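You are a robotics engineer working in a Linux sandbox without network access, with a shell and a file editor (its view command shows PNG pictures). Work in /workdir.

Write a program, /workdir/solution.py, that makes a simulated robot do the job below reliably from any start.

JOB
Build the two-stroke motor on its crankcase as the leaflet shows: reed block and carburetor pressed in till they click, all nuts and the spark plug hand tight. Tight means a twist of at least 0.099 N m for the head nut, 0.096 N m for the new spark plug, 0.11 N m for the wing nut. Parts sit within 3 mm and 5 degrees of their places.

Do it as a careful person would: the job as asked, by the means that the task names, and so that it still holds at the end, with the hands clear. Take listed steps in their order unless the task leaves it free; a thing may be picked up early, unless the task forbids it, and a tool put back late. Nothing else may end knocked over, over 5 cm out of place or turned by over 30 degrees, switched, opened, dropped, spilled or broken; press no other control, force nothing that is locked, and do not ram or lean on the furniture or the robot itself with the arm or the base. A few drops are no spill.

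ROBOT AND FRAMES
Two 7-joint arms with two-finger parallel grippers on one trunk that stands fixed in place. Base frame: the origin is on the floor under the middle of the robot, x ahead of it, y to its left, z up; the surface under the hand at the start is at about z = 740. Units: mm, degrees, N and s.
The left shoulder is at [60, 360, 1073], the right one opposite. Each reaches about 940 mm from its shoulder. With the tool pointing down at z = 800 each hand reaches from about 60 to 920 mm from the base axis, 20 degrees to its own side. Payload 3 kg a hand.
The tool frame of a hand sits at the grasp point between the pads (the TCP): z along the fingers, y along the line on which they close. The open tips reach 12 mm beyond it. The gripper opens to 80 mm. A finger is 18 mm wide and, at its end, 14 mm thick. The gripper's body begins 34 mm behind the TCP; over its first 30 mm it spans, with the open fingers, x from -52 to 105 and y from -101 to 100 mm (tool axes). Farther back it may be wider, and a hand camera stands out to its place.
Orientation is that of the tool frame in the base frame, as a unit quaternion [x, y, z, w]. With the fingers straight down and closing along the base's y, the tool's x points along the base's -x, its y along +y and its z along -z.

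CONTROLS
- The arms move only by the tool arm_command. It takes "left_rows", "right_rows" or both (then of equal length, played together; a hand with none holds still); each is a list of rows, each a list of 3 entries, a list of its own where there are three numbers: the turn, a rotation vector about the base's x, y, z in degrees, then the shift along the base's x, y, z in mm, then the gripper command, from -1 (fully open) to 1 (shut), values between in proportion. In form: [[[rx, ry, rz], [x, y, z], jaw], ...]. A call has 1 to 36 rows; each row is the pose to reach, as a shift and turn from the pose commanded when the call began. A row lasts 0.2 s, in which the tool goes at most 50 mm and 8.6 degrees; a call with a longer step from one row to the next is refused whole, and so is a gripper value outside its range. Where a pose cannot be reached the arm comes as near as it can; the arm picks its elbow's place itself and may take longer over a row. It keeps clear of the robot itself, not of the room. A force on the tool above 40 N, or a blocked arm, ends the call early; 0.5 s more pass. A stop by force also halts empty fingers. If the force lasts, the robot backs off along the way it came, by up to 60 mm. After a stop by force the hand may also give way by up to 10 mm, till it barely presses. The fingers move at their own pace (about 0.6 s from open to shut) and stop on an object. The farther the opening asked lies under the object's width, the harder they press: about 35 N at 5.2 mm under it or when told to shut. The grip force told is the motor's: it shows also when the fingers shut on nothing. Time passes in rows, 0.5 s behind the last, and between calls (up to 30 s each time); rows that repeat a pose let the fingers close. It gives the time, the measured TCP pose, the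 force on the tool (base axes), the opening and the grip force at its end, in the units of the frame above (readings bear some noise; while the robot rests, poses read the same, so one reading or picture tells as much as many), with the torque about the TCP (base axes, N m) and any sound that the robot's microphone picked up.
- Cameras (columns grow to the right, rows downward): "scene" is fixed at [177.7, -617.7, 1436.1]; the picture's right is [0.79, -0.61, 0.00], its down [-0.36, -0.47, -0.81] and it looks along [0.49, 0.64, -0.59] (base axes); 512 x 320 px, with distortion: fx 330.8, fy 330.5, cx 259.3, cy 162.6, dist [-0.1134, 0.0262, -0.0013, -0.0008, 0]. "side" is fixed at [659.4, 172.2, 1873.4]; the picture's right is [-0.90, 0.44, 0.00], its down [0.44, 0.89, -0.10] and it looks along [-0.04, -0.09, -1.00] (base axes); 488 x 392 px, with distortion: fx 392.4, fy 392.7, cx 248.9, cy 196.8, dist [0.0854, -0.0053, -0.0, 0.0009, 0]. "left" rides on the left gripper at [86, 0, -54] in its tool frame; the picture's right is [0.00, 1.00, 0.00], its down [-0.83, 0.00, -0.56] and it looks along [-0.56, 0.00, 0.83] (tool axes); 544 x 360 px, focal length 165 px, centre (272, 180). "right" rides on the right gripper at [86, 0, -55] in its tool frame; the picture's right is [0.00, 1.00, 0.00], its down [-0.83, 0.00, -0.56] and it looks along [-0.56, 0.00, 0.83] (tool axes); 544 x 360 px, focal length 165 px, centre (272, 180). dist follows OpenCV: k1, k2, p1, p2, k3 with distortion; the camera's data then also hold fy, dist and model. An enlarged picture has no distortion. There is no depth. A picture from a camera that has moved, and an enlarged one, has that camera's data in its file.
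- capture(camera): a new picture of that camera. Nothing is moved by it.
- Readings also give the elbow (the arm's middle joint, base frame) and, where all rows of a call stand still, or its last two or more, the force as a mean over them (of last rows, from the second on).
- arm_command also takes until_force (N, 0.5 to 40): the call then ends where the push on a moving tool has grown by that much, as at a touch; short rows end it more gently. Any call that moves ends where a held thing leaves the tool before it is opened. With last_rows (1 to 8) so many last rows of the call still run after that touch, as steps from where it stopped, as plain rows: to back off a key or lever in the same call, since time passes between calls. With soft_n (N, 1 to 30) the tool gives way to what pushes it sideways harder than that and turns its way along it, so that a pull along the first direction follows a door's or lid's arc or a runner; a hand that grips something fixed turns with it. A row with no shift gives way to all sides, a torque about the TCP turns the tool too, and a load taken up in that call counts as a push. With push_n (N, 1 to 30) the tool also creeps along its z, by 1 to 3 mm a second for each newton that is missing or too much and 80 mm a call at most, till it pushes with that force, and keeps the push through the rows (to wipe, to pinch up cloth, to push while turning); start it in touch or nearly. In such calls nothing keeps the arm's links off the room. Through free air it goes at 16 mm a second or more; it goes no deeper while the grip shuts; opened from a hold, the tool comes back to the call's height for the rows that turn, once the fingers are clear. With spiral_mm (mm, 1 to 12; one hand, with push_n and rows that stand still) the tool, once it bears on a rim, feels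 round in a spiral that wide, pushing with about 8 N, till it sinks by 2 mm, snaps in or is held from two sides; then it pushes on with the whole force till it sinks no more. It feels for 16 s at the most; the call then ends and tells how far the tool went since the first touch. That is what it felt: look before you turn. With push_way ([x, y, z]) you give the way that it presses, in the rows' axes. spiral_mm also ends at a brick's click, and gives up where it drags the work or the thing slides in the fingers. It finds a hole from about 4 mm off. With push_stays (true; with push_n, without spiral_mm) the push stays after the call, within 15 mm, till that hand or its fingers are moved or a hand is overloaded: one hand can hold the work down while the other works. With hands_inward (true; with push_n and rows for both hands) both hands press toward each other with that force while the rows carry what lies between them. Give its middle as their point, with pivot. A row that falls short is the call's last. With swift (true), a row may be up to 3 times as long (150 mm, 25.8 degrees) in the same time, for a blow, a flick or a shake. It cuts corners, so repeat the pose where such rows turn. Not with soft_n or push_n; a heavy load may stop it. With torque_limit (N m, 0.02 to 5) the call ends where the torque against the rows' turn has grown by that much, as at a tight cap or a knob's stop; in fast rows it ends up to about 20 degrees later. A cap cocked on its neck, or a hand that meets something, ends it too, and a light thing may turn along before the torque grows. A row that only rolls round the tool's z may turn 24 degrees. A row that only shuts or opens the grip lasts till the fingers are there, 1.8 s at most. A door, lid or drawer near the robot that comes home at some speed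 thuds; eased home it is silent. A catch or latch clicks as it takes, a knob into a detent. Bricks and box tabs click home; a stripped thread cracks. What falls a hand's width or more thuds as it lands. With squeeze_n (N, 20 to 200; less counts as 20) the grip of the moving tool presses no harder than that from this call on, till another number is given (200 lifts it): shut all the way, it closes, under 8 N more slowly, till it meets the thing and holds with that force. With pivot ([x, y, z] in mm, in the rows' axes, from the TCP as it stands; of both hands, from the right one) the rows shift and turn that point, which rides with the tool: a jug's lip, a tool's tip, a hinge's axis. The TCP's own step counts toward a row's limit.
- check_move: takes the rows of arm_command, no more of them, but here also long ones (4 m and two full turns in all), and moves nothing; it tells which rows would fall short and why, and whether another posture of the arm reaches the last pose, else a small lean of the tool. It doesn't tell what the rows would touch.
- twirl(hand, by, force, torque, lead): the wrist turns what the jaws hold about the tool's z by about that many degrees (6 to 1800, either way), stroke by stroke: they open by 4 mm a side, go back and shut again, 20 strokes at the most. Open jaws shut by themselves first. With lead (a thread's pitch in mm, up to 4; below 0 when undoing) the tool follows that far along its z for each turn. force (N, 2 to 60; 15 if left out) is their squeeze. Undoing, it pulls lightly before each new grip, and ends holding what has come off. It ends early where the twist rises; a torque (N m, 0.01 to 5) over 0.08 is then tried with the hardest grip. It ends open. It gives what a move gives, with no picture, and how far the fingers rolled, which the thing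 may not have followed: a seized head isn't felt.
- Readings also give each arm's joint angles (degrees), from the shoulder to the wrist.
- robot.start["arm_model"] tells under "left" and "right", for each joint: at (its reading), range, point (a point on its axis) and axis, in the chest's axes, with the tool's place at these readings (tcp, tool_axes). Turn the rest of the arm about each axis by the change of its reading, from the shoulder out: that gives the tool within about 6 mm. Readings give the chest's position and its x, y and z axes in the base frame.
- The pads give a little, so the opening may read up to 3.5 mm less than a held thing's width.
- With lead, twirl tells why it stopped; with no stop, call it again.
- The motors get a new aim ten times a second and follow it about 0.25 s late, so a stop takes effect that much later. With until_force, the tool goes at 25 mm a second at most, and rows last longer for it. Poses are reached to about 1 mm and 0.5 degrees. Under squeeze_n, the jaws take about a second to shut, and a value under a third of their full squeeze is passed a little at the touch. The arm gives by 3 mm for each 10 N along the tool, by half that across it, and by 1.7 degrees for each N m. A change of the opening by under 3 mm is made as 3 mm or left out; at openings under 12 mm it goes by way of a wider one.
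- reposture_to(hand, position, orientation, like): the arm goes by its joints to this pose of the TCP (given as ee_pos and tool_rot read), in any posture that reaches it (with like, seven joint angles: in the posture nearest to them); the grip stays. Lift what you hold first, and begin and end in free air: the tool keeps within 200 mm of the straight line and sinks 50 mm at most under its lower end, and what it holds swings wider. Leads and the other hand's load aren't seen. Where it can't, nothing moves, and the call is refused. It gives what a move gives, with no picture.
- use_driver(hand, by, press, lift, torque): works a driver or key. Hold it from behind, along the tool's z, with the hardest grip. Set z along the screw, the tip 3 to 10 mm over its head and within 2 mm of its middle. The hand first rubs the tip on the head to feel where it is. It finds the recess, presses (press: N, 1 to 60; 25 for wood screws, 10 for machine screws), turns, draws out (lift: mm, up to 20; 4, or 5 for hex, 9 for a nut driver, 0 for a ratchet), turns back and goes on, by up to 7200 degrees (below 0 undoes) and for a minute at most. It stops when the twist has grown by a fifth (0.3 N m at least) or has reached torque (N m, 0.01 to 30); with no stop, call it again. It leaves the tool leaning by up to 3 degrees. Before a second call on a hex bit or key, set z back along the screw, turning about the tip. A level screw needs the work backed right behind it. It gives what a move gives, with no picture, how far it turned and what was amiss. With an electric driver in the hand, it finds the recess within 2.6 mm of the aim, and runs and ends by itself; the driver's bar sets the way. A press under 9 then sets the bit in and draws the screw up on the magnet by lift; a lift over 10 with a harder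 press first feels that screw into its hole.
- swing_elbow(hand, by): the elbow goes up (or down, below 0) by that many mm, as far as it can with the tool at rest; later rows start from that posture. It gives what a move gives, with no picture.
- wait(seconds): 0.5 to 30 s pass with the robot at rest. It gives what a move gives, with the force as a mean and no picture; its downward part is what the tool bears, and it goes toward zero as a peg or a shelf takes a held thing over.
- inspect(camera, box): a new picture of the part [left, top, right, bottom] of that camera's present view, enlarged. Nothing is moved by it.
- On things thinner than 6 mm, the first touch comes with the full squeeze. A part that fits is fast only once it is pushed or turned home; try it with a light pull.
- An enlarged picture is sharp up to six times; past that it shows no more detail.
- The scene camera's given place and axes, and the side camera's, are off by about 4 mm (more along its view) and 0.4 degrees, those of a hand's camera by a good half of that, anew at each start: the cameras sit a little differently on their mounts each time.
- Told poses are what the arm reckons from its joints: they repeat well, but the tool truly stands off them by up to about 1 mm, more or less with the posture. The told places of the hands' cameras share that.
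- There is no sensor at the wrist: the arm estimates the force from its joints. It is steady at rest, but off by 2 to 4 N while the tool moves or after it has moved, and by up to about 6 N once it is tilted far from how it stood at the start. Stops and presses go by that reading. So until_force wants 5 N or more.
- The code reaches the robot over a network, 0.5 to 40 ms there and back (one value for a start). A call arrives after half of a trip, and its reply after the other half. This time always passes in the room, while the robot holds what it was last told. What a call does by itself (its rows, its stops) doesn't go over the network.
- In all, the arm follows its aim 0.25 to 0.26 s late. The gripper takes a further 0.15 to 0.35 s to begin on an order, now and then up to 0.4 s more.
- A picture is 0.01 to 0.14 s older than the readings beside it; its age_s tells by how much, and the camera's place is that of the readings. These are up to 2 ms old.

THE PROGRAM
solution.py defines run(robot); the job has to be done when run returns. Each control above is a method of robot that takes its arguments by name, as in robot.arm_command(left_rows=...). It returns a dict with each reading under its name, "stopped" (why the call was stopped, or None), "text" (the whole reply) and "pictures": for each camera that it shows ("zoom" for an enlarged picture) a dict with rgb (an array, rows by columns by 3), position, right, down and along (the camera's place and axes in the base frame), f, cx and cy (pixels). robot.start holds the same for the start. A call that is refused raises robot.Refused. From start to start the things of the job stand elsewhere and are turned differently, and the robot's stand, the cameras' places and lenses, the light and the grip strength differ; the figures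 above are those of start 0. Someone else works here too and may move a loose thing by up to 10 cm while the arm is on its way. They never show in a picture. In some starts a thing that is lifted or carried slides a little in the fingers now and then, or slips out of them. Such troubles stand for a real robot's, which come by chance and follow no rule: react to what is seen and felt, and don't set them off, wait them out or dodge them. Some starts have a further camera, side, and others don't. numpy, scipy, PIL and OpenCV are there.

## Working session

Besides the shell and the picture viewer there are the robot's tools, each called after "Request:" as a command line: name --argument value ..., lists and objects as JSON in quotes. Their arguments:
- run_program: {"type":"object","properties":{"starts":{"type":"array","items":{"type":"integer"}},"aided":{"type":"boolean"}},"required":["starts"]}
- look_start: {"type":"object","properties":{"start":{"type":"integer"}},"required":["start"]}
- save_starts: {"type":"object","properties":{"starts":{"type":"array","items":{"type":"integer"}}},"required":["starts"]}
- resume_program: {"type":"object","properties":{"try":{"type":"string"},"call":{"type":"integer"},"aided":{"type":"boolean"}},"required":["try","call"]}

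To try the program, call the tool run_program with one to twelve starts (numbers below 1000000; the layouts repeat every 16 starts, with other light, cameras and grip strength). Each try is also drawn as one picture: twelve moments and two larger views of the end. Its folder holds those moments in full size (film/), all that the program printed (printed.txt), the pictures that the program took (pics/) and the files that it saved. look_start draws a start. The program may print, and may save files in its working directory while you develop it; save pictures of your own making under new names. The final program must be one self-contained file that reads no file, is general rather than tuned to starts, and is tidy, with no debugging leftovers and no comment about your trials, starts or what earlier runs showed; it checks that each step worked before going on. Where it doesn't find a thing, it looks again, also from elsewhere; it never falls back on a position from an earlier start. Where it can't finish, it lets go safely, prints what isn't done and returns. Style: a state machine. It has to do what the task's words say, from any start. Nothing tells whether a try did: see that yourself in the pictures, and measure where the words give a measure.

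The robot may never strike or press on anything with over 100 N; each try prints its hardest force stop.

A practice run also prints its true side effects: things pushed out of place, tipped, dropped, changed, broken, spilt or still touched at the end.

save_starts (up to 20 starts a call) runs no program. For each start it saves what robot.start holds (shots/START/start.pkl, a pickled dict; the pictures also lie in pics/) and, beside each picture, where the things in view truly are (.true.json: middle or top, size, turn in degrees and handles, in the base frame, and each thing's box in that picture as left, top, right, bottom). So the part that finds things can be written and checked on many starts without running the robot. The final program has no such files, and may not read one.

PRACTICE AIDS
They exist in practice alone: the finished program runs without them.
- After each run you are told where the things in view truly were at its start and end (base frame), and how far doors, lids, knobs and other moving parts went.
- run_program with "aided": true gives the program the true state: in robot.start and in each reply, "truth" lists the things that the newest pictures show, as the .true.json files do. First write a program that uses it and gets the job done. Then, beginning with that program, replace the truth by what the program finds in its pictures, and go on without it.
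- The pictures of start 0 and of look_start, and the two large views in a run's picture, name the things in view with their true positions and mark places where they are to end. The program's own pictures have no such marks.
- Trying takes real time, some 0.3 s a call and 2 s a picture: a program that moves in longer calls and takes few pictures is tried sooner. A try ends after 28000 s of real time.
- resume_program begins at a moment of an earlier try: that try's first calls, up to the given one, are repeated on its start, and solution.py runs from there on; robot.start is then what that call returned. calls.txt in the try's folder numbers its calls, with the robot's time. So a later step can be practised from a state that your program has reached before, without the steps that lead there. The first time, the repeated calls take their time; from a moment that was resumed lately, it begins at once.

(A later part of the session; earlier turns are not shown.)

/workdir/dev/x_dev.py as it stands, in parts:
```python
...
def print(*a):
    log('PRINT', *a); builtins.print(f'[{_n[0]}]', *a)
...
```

Request:
run_program --starts '[104,105,106,107,108,109,110,111]' --aided true

```text
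start 104: the program ran to its end; ended at 960 s after 323 calls; force stops 0; side effects: none; picture: runs/064_start104/film.png
truly, at the start (base frame, mm): base gasket middle [695.0, 378.0, 761.0], turned -96.0 degrees; finned cylinder middle [825.0, 205.0, 766.0], turned -62.0 degrees; head gasket middle [684.0, 258.0, 761.0], turned -96.0 degrees; cylinder head middle [830.0, 391.0, 754.0], turned -116.0 degrees; head washer middle [620.0, 350.0, 760.0], turned -96.0 degrees; head washer middle [615.0, 300.0, 760.0], turned -96.0 degrees; head washer middle [611.0, 251.0, 760.0], turned -96.0 degrees; filter dish middle [747.0, -147.0, 745.0], turned -92.0 degrees; pleated filter middle [717.0, -242.0, 754.0], turned -104.0 degrees; filter cover middle [744.0, -323.0, 745.0], turned -83.0 degrees; head nut middle [604.0, -142.0, 746.0], turned -97.0 degrees; head nut middle [610.0, -201.0, 746.0], turned -70.0 degrees; head nut middle [648.0, -104.0, 746.0], turned -42.0 degrees; head nut middle [575.0, -262.0, 746.0], turned -39.0 degrees; new spark plug middle [827.0, -199.0, 789.0], turned -78.0 degrees; reed block middle [841.0, -263.0, 766.0], turned -78.0 degrees
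truly, at the end (base frame, mm): base gasket middle [695.0, 378.0, 761.0], turned -96.0 degrees; finned cylinder middle [825.0, 205.0, 766.0], turned -62.0 degrees; head gasket middle [684.0, 258.0, 761.0], turned -96.0 degrees; cylinder head middle [830.0, 391.0, 754.0], turned -116.0 degrees; head washer middle [625.0, 400.0, 760.0], turned -96.0 degrees; head washer middle [620.0, 350.0, 760.0], turned -96.0 degrees; head washer middle [615.0, 300.0, 760.0], turned -96.0 degrees; filter dish middle [747.0, -147.0, 745.0], turned -92.0 degrees; pleated filter middle [717.0, -242.0, 754.0], turned -104.0 degrees; filter cover middle [744.0, -323.0, 745.0], turned -83.0 degrees; head nut middle [755.0, 53.0, 909.0], turned -90.0 degrees; head nut middle [610.0, -201.0, 746.0], turned -70.0 degrees; head nut middle [648.0, -104.0, 746.0], turned -42.0 degrees; head nut middle [575.0, -262.0, 746.0], turned -39.0 degrees; new spark plug middle [829.0, -198.0, 789.0], turned -80.0 degrees; reed block middle [735.0, -22.0, 820.0], turned -91.0 degrees

start 105: the program ran to its end; ended at 770 s after 317 calls; force stops 0; side effects: none; picture: runs/064_start105/film.png
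truly, at the start (base frame, mm): base gasket middle [713.0, 374.0, 761.0], turned -95.0 degrees; finned cylinder middle [829.0, 232.0, 766.0], turned -103.0 degrees; head gasket middle [703.0, 254.0, 761.0], turned -95.0 degrees; cylinder head middle [819.0, 400.0, 754.0], turned -106.0 degrees; head washer middle [642.0, 395.0, 760.0], turned -95.0 degrees; head washer middle [638.0, 345.0, 760.0], turned -95.0 degrees; head washer middle [634.0, 295.0, 760.0], turned -95.0 degrees; head washer middle [630.0, 245.0, 760.0], turned -95.0 degrees; filter dish middle [751.0, -133.0, 745.0], turned -104.0 degrees; pleated filter middle [791.0, -213.0, 754.0], turned -89.0 degrees; filter cover middle [778.0, -375.0, 745.0], turned -108.0 degrees; head nut middle [574.0, -88.0, 746.0], turned -113.0 degrees; head nut middle [613.0, -68.0, 746.0], turned -50.0 degrees; head nut middle [583.0, -207.0, 746.0], turned -42.0 degrees; head nut middle [632.0, -186.0, 746.0], turned -34.0 degrees; new spark plug middle [878.0, -142.0, 789.0], turned -92.0 degrees
truly, at the end (base frame, mm): base gasket middle [713.0, 374.0, 761.0], turned -95.0 degrees; finned cylinder middle [829.0, 232.0, 766.0], turned -103.0 degrees; head gasket middle [703.0, 254.0, 761.0], turned -95.0 degrees; cylinder head middle [819.0, 400.0, 754.0], turned -106.0 degrees; head washer middle [642.0, 395.0, 760.0], turned -95.0 degrees; head washer middle [638.0, 345.0, 760.0], turned -95.0 degrees; head washer middle [634.0, 295.0, 760.0], turned -95.0 degrees; head washer middle [630.0, 245.0, 760.0], turned -95.0 degrees; filter dish middle [751.0, -133.0, 745.0], turned -104.0 degrees; pleated filter middle [791.0, -213.0, 754.0], turned -89.0 degrees; filter cover middle [778.0, -375.0, 745.0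], turned -108.0 degrees; head nut middle [574.0, -88.0, 746.0], turned -113.0 degrees; head nut middle [613.0, -68.0, 746.0], turned -50.0 degrees; head nut middle [755.0, 53.0, 909.0], turned -30.0 degrees; head nut middle [632.0, -186.0, 746.0], turned -34.0 degrees; new spark plug middle [878.0, -142.0, 789.0], turned -92.0 degrees

start 106: the program ran to its end; ended at 834 s after 335 calls; force stops 0; side effects: none; picture: runs/064_start106/film.png
truly, at the start (base frame, mm): base gasket middle [699.0, 394.0, 761.0], turned -95.0 degrees; finned cylinder middle [820.0, 229.0, 766.0], turned -79.0 degrees; head gasket middle [689.0, 275.0, 761.0], turned -95.0 degrees; cylinder head middle [811.0, 385.0, 754.0], turned -108.0 degrees; head washer middle [629.0, 415.0, 760.0], turned -95.0 degrees; head washer middle [624.0, 365.0, 760.0], turned -95.0 degrees; head washer middle [620.0, 316.0, 760.0], turned -95.0 degrees; head washer middle [616.0, 266.0, 760.0], turned -95.0 degrees; filter dish middle [738.0, -151.0, 745.0], turned -93.0 degrees; pleated filter middle [731.0, -244.0, 754.0], turned -82.0 degrees; filter cover middle [743.0, -357.0, 745.0], turned -59.0 degrees; head nut middle [549.0, -47.0, 746.0], turned -99.0 degrees; head nut middle [579.0, -126.0, 746.0], turned -87.0 degrees; head nut middle [650.0, -198.0, 746.0], turned -33.0 degrees; head nut middle [626.0, -251.0, 746.0], turned -38.0 degrees; new spark plug middle [871.0, -139.0, 789.0], turned -93.0 degrees
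truly, at the end (base frame, mm): base gasket middle [699.0, 394.0, 761.0], turned -95.0 degrees; finned cylinder middle [820.0, 229.0, 766.0], turned -79.0 degrees; head gasket middle [689.0, 275.0, 761.0], turned -95.0 degrees; cylinder head middle [811.0, 385.0, 754.0], turned -108.0 degrees; head washer middle [629.0, 415.0, 760.0], turned -95.0 degrees; head washer middle [624.0, 365.0, 760.0], turned -95.0 degrees; head washer middle [620.0, 316.0, 760.0], turned -95.0 degrees; head washer middle [616.0, 266.0, 760.0], turned -95.0 degrees; filter dish middle [738.0, -151.0, 745.0], turned -93.0 degrees; pleated filter middle [731.0, -244.0, 754.0], turned -82.0 degrees; filter cover middle [743.0, -357.0, 745.0], turned -59.0 degrees; head nut middle [755.0, 53.0, 909.0], turned -89.0 degrees; head nut middle [579.0, -126.0, 746.0], turned -87.0 degrees; head nut middle [650.0, -198.0, 746.0], turned -33.0 degrees; head nut middle [626.0, -251.0, 746.0], turned -38.0 degrees; new spark plug middle [871.0, -139.0, 789.0], turned -93.0 degrees

start 107: the program ran to its end; ended at 973 s after 319 calls; force stops 0; side effects: none; picture: runs/064_start107/film.png
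truly, at the start (base frame, mm): base gasket middle [687.0, 360.0, 761.0], turned -76.0 degrees; finned cylinder middle [859.0, 226.0, 766.0], turned -85.0 degrees; head gasket middle [716.0, 243.0, 761.0], turned -76.0 degrees; cylinder head middle [848.0, 409.0, 754.0], turned -58.0 degrees; head washer middle [613.0, 357.0, 760.0], turned -76.0 degrees; head washer middle [625.0, 308.0, 760.0], turned -76.0 degrees; head washer middle [638.0, 260.0, 760.0], turned -76.0 degrees; head washer middle [650.0, 211.0, 760.0], turned -76.0 degrees; filter dish middle [743.0, -148.0, 745.0], turned -61.0 degrees; pleated filter middle [744.0, -230.0, 754.0], turned -92.0 degrees; filter cover middle [746.0, -329.0, 745.0], turned -89.0 degrees; head nut middle [573.0, -71.0, 746.0], turned -59.0 degrees; head nut middle [656.0, -173.0, 746.0], turned -62.0 degrees; head nut middle [690.0, -231.0, 746.0], turned -82.0 degrees; head nut middle [588.0, -231.0, 746.0], turned -53.0 degrees; new spark plug middle [896.0, -180.0, 789.0], turned -113.0 degrees
truly, at the end (base frame, mm): base gasket middle [687.0, 360.0, 761.0], turned -76.0 degrees; finned cylinder middle [859.0, 226.0, 766.0], turned -85.0 degrees; head gasket middle [716.0, 243.0, 761.0], turned -76.0 degrees; cylinder head middle [848.0, 409.0, 754.0], turned -58.0 degrees; head washer middle [613.0, 357.0, 760.0], turned -76.0 degrees; head washer middle [625.0, 308.0, 760.0], turned -76.0 degrees; head washer middle [638.0, 260.0, 760.0], turned -76.0 degrees; head washer middle [650.0, 211.0, 760.0], turned -76.0 degrees; filter dish middle [743.0, -148.0, 745.0], turned -61.0 degrees; pleated filter middle [744.0, -230.0, 754.0], turned -92.0 degrees; filter cover middle [746.0, -329.0, 745.0],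 turned -89.0 degrees; head nut middle [755.0, 53.0, 909.0], turned -30.0 degrees; head nut middle [656.0, -173.0, 746.0], turned -62.0 degrees; head nut middle [690.0, -231.0, 746.0], turned -82.0 degrees; head nut middle [588.0, -231.0, 746.0], turned -53.0 degrees; new spark plug middle [894.0, -179.0, 789.0], turned -112.0 degrees

start 108: the program ran to its end; ended at 873 s after 392 calls; force stops 0; side effects: none; picture: runs/064_start108/film.png
truly, at the start (base frame, mm): base gasket middle [652.0, 380.0, 761.0], turned -88.0 degrees; finned cylinder middle [822.0, 264.0, 766.0], turned -61.0 degrees; head gasket middle [656.0, 260.0, 761.0], turned -88.0 degrees; cylinder head middle [773.0, 421.0, 754.0], turned -92.0 degrees; head washer middle [579.0, 392.0, 760.0], turned -88.0 degrees; head washer middle [581.0, 342.0, 760.0], turned -88.0 degrees; head washer middle [583.0, 292.0, 760.0], turned -88.0 degrees; head washer middle [585.0, 242.0, 760.0], turned -88.0 degrees; filter dish middle [742.0, -140.0, 745.0], turned -98.0 degrees; pleated filter middle [740.0, -216.0, 754.0], turned -92.0 degrees; filter cover middle [728.0, -322.0, 745.0], turned -95.0 degrees; head nut middle [641.0, -9.0, 746.0], turned -108.0 degrees; head nut middle [680.0, -180.0, 746.0], turned -49.0 degrees; head nut middle [671.0, -132.0, 746.0], turned -49.0 degrees; head nut middle [628.0, -171.0, 746.0], turned -10.0 degrees; new spark plug middle [837.0, -179.0, 789.0], turned -85.0 degrees
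truly, at the end (base frame, mm): base gasket middle [652.0, 380.0, 761.0], turned -88.0 degrees; finned cylinder middle [822.0, 264.0, 766.0], turned -61.0 degrees; head gasket middle [656.0, 260.0, 761.0], turned -88.0 degrees; cylinder head middle [773.0, 421.0, 754.0], turned -92.0 degrees; head washer middle [579.0, 392.0, 760.0], turned -88.0 degrees; head washer middle [581.0, 342.0, 760.0], turned -88.0 degrees; head washer middle [583.0, 292.0, 760.0], turned -88.0 degrees; head washer middle [585.0, 242.0, 760.0], turned -88.0 degrees; filter dish middle [742.0, -140.0, 745.0], turned -98.0 degrees; pleated filter middle [740.0, -216.0, 754.0], turned -92.0 degrees; filter cover middle [728.0, -322.0, 745.0], turned -95.0 degrees; head nut middle [755.0, 53.0, 909.0], turned -150.0 degrees; head nut middle [680.0, -180.0, 746.0], turned -49.0 degrees; head nut middle [671.0, -132.0, 746.0], turned -49.0 degrees; head nut middle [628.0, -170.0, 746.0], turned -10.0 degrees; new spark plug middle [837.0, -179.0, 789.0], turned -85.0 degrees
[65] head nut: it doesn't find its way in
[77] head nut: it doesn't find its way in
[89] head nut: it doesn't find its way in

start 109: the program ran to its end; ended at 1520 s after 713 calls; force stops 1, the hardest at 40 N; side effects: none; picture: runs/064_start109/film.png
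truly, at the start (base frame, mm): base gasket middle [689.0, 420.0, 761.0], turned -96.0 degrees; finned cylinder middle [826.0, 219.0, 766.0], turned -106.0 degrees; head gasket middle [676.0, 301.0, 761.0], turned -96.0 degrees; cylinder head middle [809.0, 405.0, 754.0], turned -63.0 degrees; head washer middle [619.0, 443.0, 760.0], turned -96.0 degrees; head washer middle [613.0, 393.0, 760.0], turned -96.0 degrees; head washer middle [608.0, 343.0, 760.0], turned -96.0 degrees; head washer middle [603.0, 293.0, 760.0], turned -96.0 degrees; filter dish middle [761.0, -122.0, 745.0], turned -86.0 degrees; pleated filter middle [787.0, -265.0, 754.0], turned -81.0 degrees; filter cover middle [815.0, -366.0, 745.0], turned -88.0 degrees; head nut middle [628.0, -62.0, 746.0], turned -83.0 degrees; head nut middle [683.0, -125.0, 746.0], turned -67.0 degrees; head nut middle [569.0, -87.0, 746.0], turned -70.0 degrees; head nut middle [700.0, -311.0, 746.0], turned -40.0 degrees; new spark plug middle [913.0, -166.0, 789.0], turned -80.0 degrees
truly, at the end (base frame, mm): base gasket middle [689.0, 420.0, 761.0], turned -96.0 degrees; finned cylinder middle [826.0, 219.0, 766.0], turned -106.0 degrees; head gasket middle [676.0, 301.0, 761.0], turned -96.0 degrees; cylinder head middle [809.0, 405.0, 754.0], turned -63.0 degrees; head washer middle [619.0, 443.0, 760.0], turned -96.0 degrees; head washer middle [613.0, 393.0, 760.0], turned -96.0 degrees; head washer middle [608.0, 343.0, 760.0], turned -96.0 degrees; head washer middle [603.0, 293.0, 760.0], turned -96.0 degrees; filter dish middle [761.0, -122.0, 745.0], turned -86.0 degrees; pleated filter middle [787.0, -265.0, 754.0], turned -81.0 degrees; filter cover middle [815.0, -366.0, 745.0],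 turned -88.0 degrees; head nut middle [755.0, 53.0, 909.0], turned -91.0 degrees; head nut middle [683.0, -125.0, 746.0], turned -67.0 degrees; head nut middle [569.0, -87.0, 746.0], turned -70.0 degrees; head nut middle [700.0, -311.0, 746.0], turned -40.0 degrees; new spark plug middle [912.0, -167.0, 789.0], turned -79.0 degrees
[83] reed block: no hand can get at it
[237] wing nut: stopped in row 4 (right hand): the force on the tool changed by as much as was asked; the commanded pose now lies on the row's line, as far along as the tool got
[290] wing nut: stopped in row 4 (right hand): the force on the tool changed by as much as was asked; the commanded pose now lies on the row's line, as far along as the tool got
[450] wing nut: it isn't seen on its stud
[513] wing nut: it isn't seen on its stud
[550] wing nut: stopped in row 4 (right hand): the force on the tool changed by as much as was asked; the commanded pose now lies on the row's line, as far along as the tool got
[663] wing nut: it isn't seen on its stud
[705] wing nut: it isn't seen on its stud
[711] Not done: wing nut, base gasket, cylinder, head gasket, cylinder head, washer, washer, washer, washer, head nut, head nut, head nut, spark plug, filter dish, pleated filter, filter cover

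start 110: the program ran to its end; ended at 803 s after 331 calls; force stops 0; side effects: none; picture: runs/064_start110/film.png
truly, at the start (base frame, mm): base gasket middle [721.0, 413.0, 761.0], turned -98.0 degrees; finned cylinder middle [836.0, 249.0, 766.0], turned -65.0 degrees; head gasket middle [704.0, 294.0, 761.0], turned -98.0 degrees; cylinder head middle [850.0, 364.0, 754.0], turned -78.0 degrees; head washer middle [652.0, 438.0, 760.0], turned -98.0 degrees; head washer middle [645.0, 389.0, 760.0], turned -98.0 degrees; head washer middle [631.0, 290.0, 760.0], turned -98.0 degrees; filter dish middle [722.0, -122.0, 745.0], turned -95.0 degrees; pleated filter middle [726.0, -238.0, 754.0], turned -109.0 degrees; filter cover middle [740.0, -342.0, 745.0], turned -123.0 degrees; head nut middle [608.0, -101.0, 746.0], turned -83.0 degrees; head nut middle [667.0, -150.0, 746.0], turned -41.0 degrees; head nut middle [631.0, -226.0, 746.0], turned -47.0 degrees; head nut middle [665.0, -286.0, 746.0], turned -68.0 degrees; new spark plug middle [867.0, -131.0, 789.0], turned -95.0 degrees; reed block middle [861.0, -197.0, 766.0], turned -95.0 degrees
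truly, at the end (base frame, mm): base gasket middle [721.0, 413.0, 761.0], turned -98.0 degrees; finned cylinder middle [836.0, 249.0, 766.0], turned -65.0 degrees; head gasket middle [704.0, 294.0, 761.0], turned -98.0 degrees; cylinder head middle [850.0, 364.0, 754.0], turned -78.0 degrees; head washer middle [652.0, 438.0, 760.0], turned -98.0 degrees; head washer middle [645.0, 389.0, 760.0], turned -98.0 degrees; head washer middle [638.0, 339.0, 760.0], turned -98.0 degrees; head washer middle [631.0, 290.0, 760.0], turned -98.0 degrees; filter dish middle [722.0, -122.0, 745.0], turned -95.0 degrees; pleated filter middle [726.0, -238.0, 754.0], turned -109.0 degrees; filter cover middle [740.0, -342.0, 745.0], turned -123.0 degrees; head nut middle [755.0, 53.0, 909.0], turned -89.0 degrees; head nut middle [667.0, -150.0, 746.0], turned -41.0 degrees; head nut middle [631.0, -226.0, 746.0], turned -47.0 degrees; head nut middle [665.0, -286.0, 746.0], turned -68.0 degrees; new spark plug middle [867.0, -131.0, 789.0], turned -95.0 degrees

start 111: the program ran to its end; ended at 787 s after 316 calls; force stops 0; side effects: none; picture: runs/064_start111/film.png
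truly, at the start (base frame, mm): base gasket middle [685.0, 410.0, 761.0], turned -104.0 degrees; finned cylinder middle [833.0, 266.0, 766.0], turned -80.0 degrees; head gasket middle [655.0, 293.0, 761.0], turned -104.0 degrees; cylinder head middle [842.0, 396.0, 754.0], turned -66.0 degrees; head washer middle [619.0, 442.0, 760.0], turned -104.0 degrees; head washer middle [607.0, 394.0, 760.0], turned -104.0 degrees; head washer middle [594.0, 345.0, 760.0], turned -104.0 degrees; head washer middle [582.0, 297.0, 760.0], turned -104.0 degrees; filter dish middle [738.0, -162.0, 745.0], turned -79.0 degrees; pleated filter middle [745.0, -283.0, 754.0], turned -106.0 degrees; filter cover middle [772.0, -363.0, 745.0], turned -99.0 degrees; head nut middle [646.0, -145.0, 746.0], turned -63.0 degrees; head nut middle [563.0, -103.0, 746.0], turned -60.0 degrees; head nut middle [607.0, -108.0, 746.0], turned -42.0 degrees; head nut middle [734.0, -223.0, 746.0], turned -68.0 degrees; new spark plug middle [858.0, -127.0, 789.0], turned -101.0 degrees
truly, at the end (base frame, mm): base gasket middle [685.0, 410.0, 761.0], turned -104.0 degrees; finned cylinder middle [833.0, 266.0, 766.0], turned -80.0 degrees; head gasket middle [655.0, 293.0, 761.0], turned -104.0 degrees; cylinder head middle [842.0, 396.0, 754.0], turned -66.0 degrees; head washer middle [619.0, 442.0, 760.0], turned -104.0 degrees; head washer middle [607.0, 394.0, 760.0], turned -104.0 degrees; head washer middle [594.0, 345.0, 760.0], turned -104.0 degrees; head washer middle [582.0, 297.0, 760.0], turned -104.0 degrees; filter dish middle [738.0, -162.0, 745.0], turned -79.0 degrees; pleated filter middle [745.0, -283.0, 754.0], turned -106.0 degrees; filter cover middle [772.0, -363.0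, 745.0], turned -99.0 degrees; head nut middle [646.0, -145.0, 746.0], turned -63.0 degrees; head nut middle [563.0, -103.0, 746.0], turned -60.0 degrees; head nut middle [755.0, 53.0, 909.0], turned -30.0 degrees; head nut middle [734.0, -223.0, 746.0], turned -68.0 degrees; new spark plug middle [858.0, -127.0, 789.0], turned -101.0 degrees
```

```bash
cd /workdir; for r in 104 105 106 107 108 109 110 111; do echo == $r; grep -E "OFFSET|HEADNUT|DROP|DOWN [0-9]|TOTAL|STROKE" runs/064_start$r/log.txt | sed -E 's/^\[[0-9]+\] //' | cut -c1-150 | head -24 | tr '\n' ';' | sed 's/HEADNUT/HN/g; s/the twist at the wri[a-z ]*/T/g'; echo; grep "FORK" runs/064_start$r/log.txt | awk '{printf "%s:%s/%s ", $3,$5,$7}' | cut -c1-900; echo; grep twirl runs/064_start$r/log.txt | grep 1800 | grep -o "rolled: [0-9.]*" | tr '\n' ' '; echo; done
```

```text
== 104
OFFSET 0 8 /workdir/runs/064_start104;HN start (-90.0, 915.0);HN tight (-90.0, 909.0);HN loosened (19.0, 909.0);HN (0.03, 'T') (-4.0, 909.0);HN (0.06, 'T') (-71.0, 909.0);HN (0.1, 'T') (-78.0, 909.0);HN (0.16, 'T') (-89.0, 909.0);HN (0.22, 'T') (-90.0, 909.0);DROP None None (-91.0, 821.0);DOWN 2002.8749398276902 None;TOTAL 2068 None None;TOTAL 2161 None None;STROKE -40 1.0 turned -39.9 total 2121.1 yaw -50.7 None it has come off its thread and ['pop', 'snap'];STROKE 40 0.05 turned 21.8 total 2142.9 yaw -72.2 None T['pop', 'snap'];STROKE 40 0.11 turned 7.7 total 2150.6 yaw -79.9 None T['pop', 'snap'];STROKE 40 0.16 turned 9.2 total 2159.8 yaw -89.2 None T['pop', 'snap'];
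2025:9.3/0.4 2047:9.3/0.6 2069:9.3/0.9 2090:9.3/0.6 2112:9.3/0.4 2134:9.3/1.0 2156:8.5/0.1 2178:14.6/32.1 

rolled: 1070.0 rolled: 890.0 rolled: 327.0 rolled: 661.0 rolled: 123.0 rolled: 538.0 
== 105
OFFSET 7 9 /workdir/runs/064_start105;HN start (-29.0, 915.0);HN tight (-30.0, 909.0);HN loosened (79.0, 909.0);HN (0.03, 'T') (-5.0, 909.0);HN (0.06, 'T') (-12.0, 909.0);HN (0.1, 'T') (-18.0, 909.0);HN (0.16, 'T') (-29.0, 909.0);HN (0.22, 'T') (-30.0, 909.0);DROP None None None;DOWN 2003.2825260648206 None;TOTAL 2091 None None;TOTAL 2151 None None;STROKE -40 1.0 turned -39.1 total 2111.5 yaw -43.3 None None ['snap', 'pop'];STROKE 40 0.05 turned 26.4 total 2137.8 yaw -70.3 None T['snap', 'pop'];STROKE 40 0.11 turned 11.5 total 2149.3 yaw -82.0 None T['snap', 'pop'];STROKE 40 0.16 turned -1.3 total 2148.0 yaw -83.1 None T['snap', 'pop'];
2025:9.1/0.3 2047:9.4/1.1 2069:9.4/0.7 2091:9.4/0.7 2113:9.4/0.2 2135:9.4/0.5 2157:5.9/6.0 2179:12.2/20.3 

rolled: 1100.0 rolled: 900.0 rolled: 191.0 rolled: 61.0 
== 106
OFFSET -7 10 /workdir/runs/064_start106;HN start (-89.0, 915.0);HN tight (-89.0, 909.0);HN loosened (19.0, 909.0);HN (0.03, 'T') (-62.0, 909.0);HN (0.06, 'T') (-71.0, 909.0);HN (0.1, 'T') (-79.0, 909.0);HN (0.16, 'T') (-89.0, 909.0);HN (0.22, 'None') (-89.0, 909.0);DROP None None None;DOWN 2005.2598580509925 None;TOTAL 2072 None None;TOTAL 2160 None None;STROKE -40 1.0 turned -40.2 total 2119.9 yaw -57.1 None None ['snap', 'snap'];STROKE 40 0.05 turned 19.1 total 2139.1 yaw -76.0 None T['snap', 'snap'];STROKE 40 0.11 turned 11.4 total 2150.4 yaw -87.5 None T['snap', 'snap'];STROKE 40 0.16 turned 7.5 total 2157.9 yaw 85.0 None T['snap', 'snap'];
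2027:8.9/1.0 2049:8.9/0.9 2071:8.9/0.2 2094:8.9/1.0 2116:8.9/1.2 2138:9.2/1.8 2160:8.2/11.7 

rolled: 1070.0 rolled: 900.0 rolled: 199.0 rolled: 288.0 
== 107
OFFSET 45 11 /workdir/runs/064_start107;HN start (-30.0, 915.0);HN tight (-30.0, 909.0);HN loosened (77.0, 909.0);HN (0.03, 'T') (-3.0, 909.0);HN (0.06, 'T') (-12.0, 909.0);HN (0.1, 'T') (-21.0, 909.0);HN (0.16, 'T') (-30.0, 909.0);HN (0.22, 'None') (-30.0, 909.0);DROP None None None;DOWN 2004.9275832435294 None;TOTAL 2115 None None;TOTAL 2161 None None;STROKE -40 1.0 turned -40.2 total 2120.3 yaw -5.3 None None ['pop', 'snap'];STROKE 40 0.05 turned 22.1 total 2142.4 yaw -27.4 None it has come off its thread and ['pop', 'snap'];STROKE 40 0.11 turned 7.3 total 2149.7 yaw -34.8 None T['pop', 'snap'];STROKE 40 0.16 turned 1.1 total 2150.8 yaw -36.3 None T['pop', 'snap'];
2027:8.8/0.3 2049:8.8/0.8 2071:8.8/0.9 2093:8.8/0.2 2115:8.8/0.6 2137:9.2/1.8 2159:7.7/10.4 

rolled: 1070.0 rolled: 900.0 rolled: 318.0 rolled: 910.0 rolled: 414.0 rolled: 957.0 
== 108
OFFSET -45 12 /workdir/runs/064_start108;HN start (-150.0, 915.0);HN tight (-150.0, 909.0);HN loosened (-49.0, 909.0);HN (0.03, 'T') (-126.0, 909.0);HN (0.06, 'T') (-131.0, 909.0);HN (0.1, 'T') (-140.0, 909.0);HN (0.16, 'T') (-150.0, 909.0);HN (0.22, 'T') (-150.0, 909.0);DROP None None None;DOWN 1991.2957720383763 None;TOTAL 2015 None None;TOTAL 2167 None None;STROKE -40 1.0 turned -39.9 total 2127.5 yaw 77.1 None None ['snap', 'pop'];STROKE 40 0.05 turned 28.7 total 2156.2 yaw 37.0 None None ['snap', 'pop'];STROKE 40 0.11 turned 40.0 total 2196.2 yaw -2.8 None None ['snap', 'pop'];STROKE 40 0.16 turned 39.8 total 2236.0 yaw -42.7 None None ['snap', 'pop'];
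2013:8.2/0.4 2037:8.4/0.7 2059:8.4/0.4 2081:8.2/0.4 2103:8.4/0.6 2125:8.4/1.1 2147:9.4/3.2 2169:11.0/19.1 

rolled: 1100.0 rolled: 1080.0 rolled: 2.0 rolled: 174.0 
== 109
OFFSET 180 13 /workdir/runs/064_start109;HN start (-91.0, 915.0);HN tight (-91.0, 909.0);HN loosened (17.0, 909.0);HN (0.03, 'T') (-64.0, 909.0);HN (0.06, 'T') (-73.0, 909.0);HN (0.1, 'T') (-79.0, 909.0);HN (0.16, 'T') (-91.0, 909.0);HN (0.22, 'T') (-91.0, 909.0);DROP None None None;DROP None None None;DROP None None None;DOWN 2002.9455999526645 None;TOTAL 2202 None None;TOTAL 2323 None None;TOTAL 2290 None None;DROP None None None;DROP None None None;DROP None None None;DOWN 2020.3270331640913 None;TOTAL 2057 None None;TOTAL 2234 None None;TOTAL 2410 None None;TOTAL 2584 None None;
2025:8.6/1.0 2047:8.6/0.4 2069:8.6/0.9 2091:8.6/0.9 2113:8.6/0.5 2135:8.6/0.5 2157:8.6/0.3 2179:8.6/1.2 2201:8.6/1.1 2224:8.6/1.2 2246:8.6/0.8 2268:8.6/0.8 2290:8.8/0.8 2312:8.8/1.2 2334:8.8/1.2 2356:8.8/2.0 2378:9.0/2.1 2345:8.1/0.0 2367:8.4/0.1 2389:8.8/1.8 2312:8.1/0.0 2334:7.9/0.0 2356:8.1/0.0 2378:8.4/0.4 2042:8.1/0.0 2079:9.0/1.3 2101:9.0/1.8 2123:9.2/2.2 2145:9.2/2.1 2167:9.2/2.3 2189:9.5/2.6 2211:9.5/2.7 2233:9.5/2.9 2256:9.0/1.2 2278:9.0/2.3 2300:9.0/2.3 2322:9.2/2.2 2344:9.2/1.4 2366:9.2/2.0 2388:9.5/2.4 2410:9.5/2.7 2432:9.0/1.8 2454:9.2/1.9 2476:9.2/1.7 2498:9.2/2.3 2520:9.2/2.3 2542:9.2/2.2 2564:9.5/2.4 2586:9.5/2.8 2606:9.0/2.0 2628:9.2/2.5 2650:9.5/2.6 2672:8.1/0.1 2694:8.8/1.8 2716:9.0/2.7 2738:9.0/2.2 2760:9.2/2.8 2205:79.6/0.1 

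rolled: 1070.0 rolled: 1080.0 rolled: 97.0 rolled: 234.0 
== 110
OFFSET 0 14 /workdir/runs/064_start110;HN start (-90.0, 915.0);HN tight (-89.0, 909.0);HN loosened (18.0, 909.0);HN (0.03, 'T') (-67.0, 909.0);HN (0.06, 'T') (-72.0, 909.0);HN (0.1, 'T') (-87.0, 909.0);HN (0.16, 'T') (-89.0, 909.0);HN (0.22, 'T') (-89.0, 909.0);DROP None None (-90.0, 820.0);DOWN 2003.6830924190215 None;TOTAL 2070 None None;TOTAL 2160 None None;STROKE -40 1.0 turned -28.3 total 2131.7 yaw -49.4 None None ['pop', 'snap'];STROKE 40 0.05 turned 25.1 total 2156.8 yaw -74.5 None T['pop', 'snap'];STROKE 40 0.11 turned 5.4 total 2162.2 yaw -79.8 None T['pop', 'snap'];STROKE 40 0.16 turned 9.0 total 2171.2 yaw -88.8 None T['pop', 'snap'];
2026:8.8/0.8 2048:8.8/0.6 2070:8.8/1.0 2092:8.8/0.5 2114:8.8/1.2 2136:9.2/1.5 2158:7.6/9.4 

rolled: 1070.0 rolled: 890.0 rolled: 209.0 rolled: 234.0 
== 111
OFFSET 90 15 /workdir/runs/064_start111;HN start (-30.0, 915.0);HN tight (-30.0, 909.0);HN loosened (78.0, 909.0);HN (0.03, 'T') (-6.0, 909.0);HN (0.06, 'T') (-16.0, 909.0);HN (0.1, 'T') (-29.0, 909.0);HN (0.16, 'T') (-30.0, 909.0);HN (0.22, 'T') (-30.0, 909.0);DROP None None None;DOWN 1989.6986175282786 None;TOTAL 2153 None None;STROKE -40 1.0 turned -40.6 total 2112.5 yaw 38.5 None None ['pop', 'snap'];STROKE 40 0.05 turned 19.6 total 2132.1 yaw 18.5 None it has come off its thread and ['snap', 'pop'];STROKE 40 0.11 turned 13.5 total 2145.6 yaw 4.8 None T['snap', 'pop'];STROKE 40 0.16 turned 3.9 total 2149.6 yaw 0.9 None T['snap', 'pop'];
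2012:8.8/1.2 2034:8.8/0.3 2056:8.8/0.7 2078:8.8/0.4 2100:8.8/0.7 2122:8.8/0.7 2144:9.5/3.1 2166:9.9/17.7 

rolled: 1070.0 rolled: 900.0 rolled: 199.0 rolled: 58.0 
```

```bash
cd /workdir; ls runs/059_start203/m_* runs/060_start203/m_* runs/061_start203/m_*; grep -h MEASURE runs/059_start203/log.txt runs/060_start203/log.txt runs/061_start203/log.txt; python - <<'E'
import cv2,glob,numpy as np
fs=sorted(glob.glob('runs/059_start203/m_*')+glob.glob('runs/060_start203/m_*')+glob.glob('runs/061_start203/m_*'))
for f in fs: print(f,cv2.imread(f).shape)
ims=[cv2.resize(cv2.imread(f),(500,500)) for f in fs]
while len(ims)%3: ims.append(ims[0]*0)
cv2.imwrite('/tmp/a.png',np.vstack([np.hstack(ims[i:i+3]) for i in range(0,len(ims),3)]))
E
```

```text
runs/060_start203/m_A.png
runs/060_start203/m_B.png
runs/060_start203/m_C.png
runs/060_start203/m_D.png
runs/060_start203/m_E.png
runs/060_start203/m_F.png
runs/061_start203/m_A.png
runs/061_start203/m_B.png
runs/061_start203/m_C.png
[658] MEASURE A (711.30,-32.90,956.10) y-152.6 t145.0
[710] MEASURE B (711.80,-32.90,955.90) y-153.9 t145.0
[768] MEASURE C (711.20,-32.80,955.50) y-153.8 t145.1
[786] MEASURE D (711.80,-32.90,955.70) y-153.9 t145.0
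[840] MEASURE E (711.70,-33.10,955.50) y-152.6 t145.0
[888] MEASURE F (711.40,-33.00,955.50) y-153.9 t145.0
[708] MEASURE A (711.30,-32.80,955.80) y-153.7 t145.1
[774] MEASURE B (711.50,-32.70,955.40) y-152.9 t145.1
[1081] MEASURE C (711.60,-32.80,955.70) y-152.5 t144.9
runs/060_start203/m_A.png (1080, 1088, 3)
runs/060_start203/m_B.png (1080, 1088, 3)
runs/060_start203/m_C.png (1080, 1088, 3)
runs/060_start203/m_D.png (1080, 1088, 3)
runs/060_start203/m_E.png (1080, 1088, 3)
runs/060_start203/m_F.png (1080, 1088, 3)
runs/061_start203/m_A.png (1080, 1088, 3)
runs/061_start203/m_B.png (1080, 1088, 3)
runs/061_start203/m_C.png (1080, 1088, 3)ls: cannot access 'runs/059_start203/m_*': No such file or directory
```

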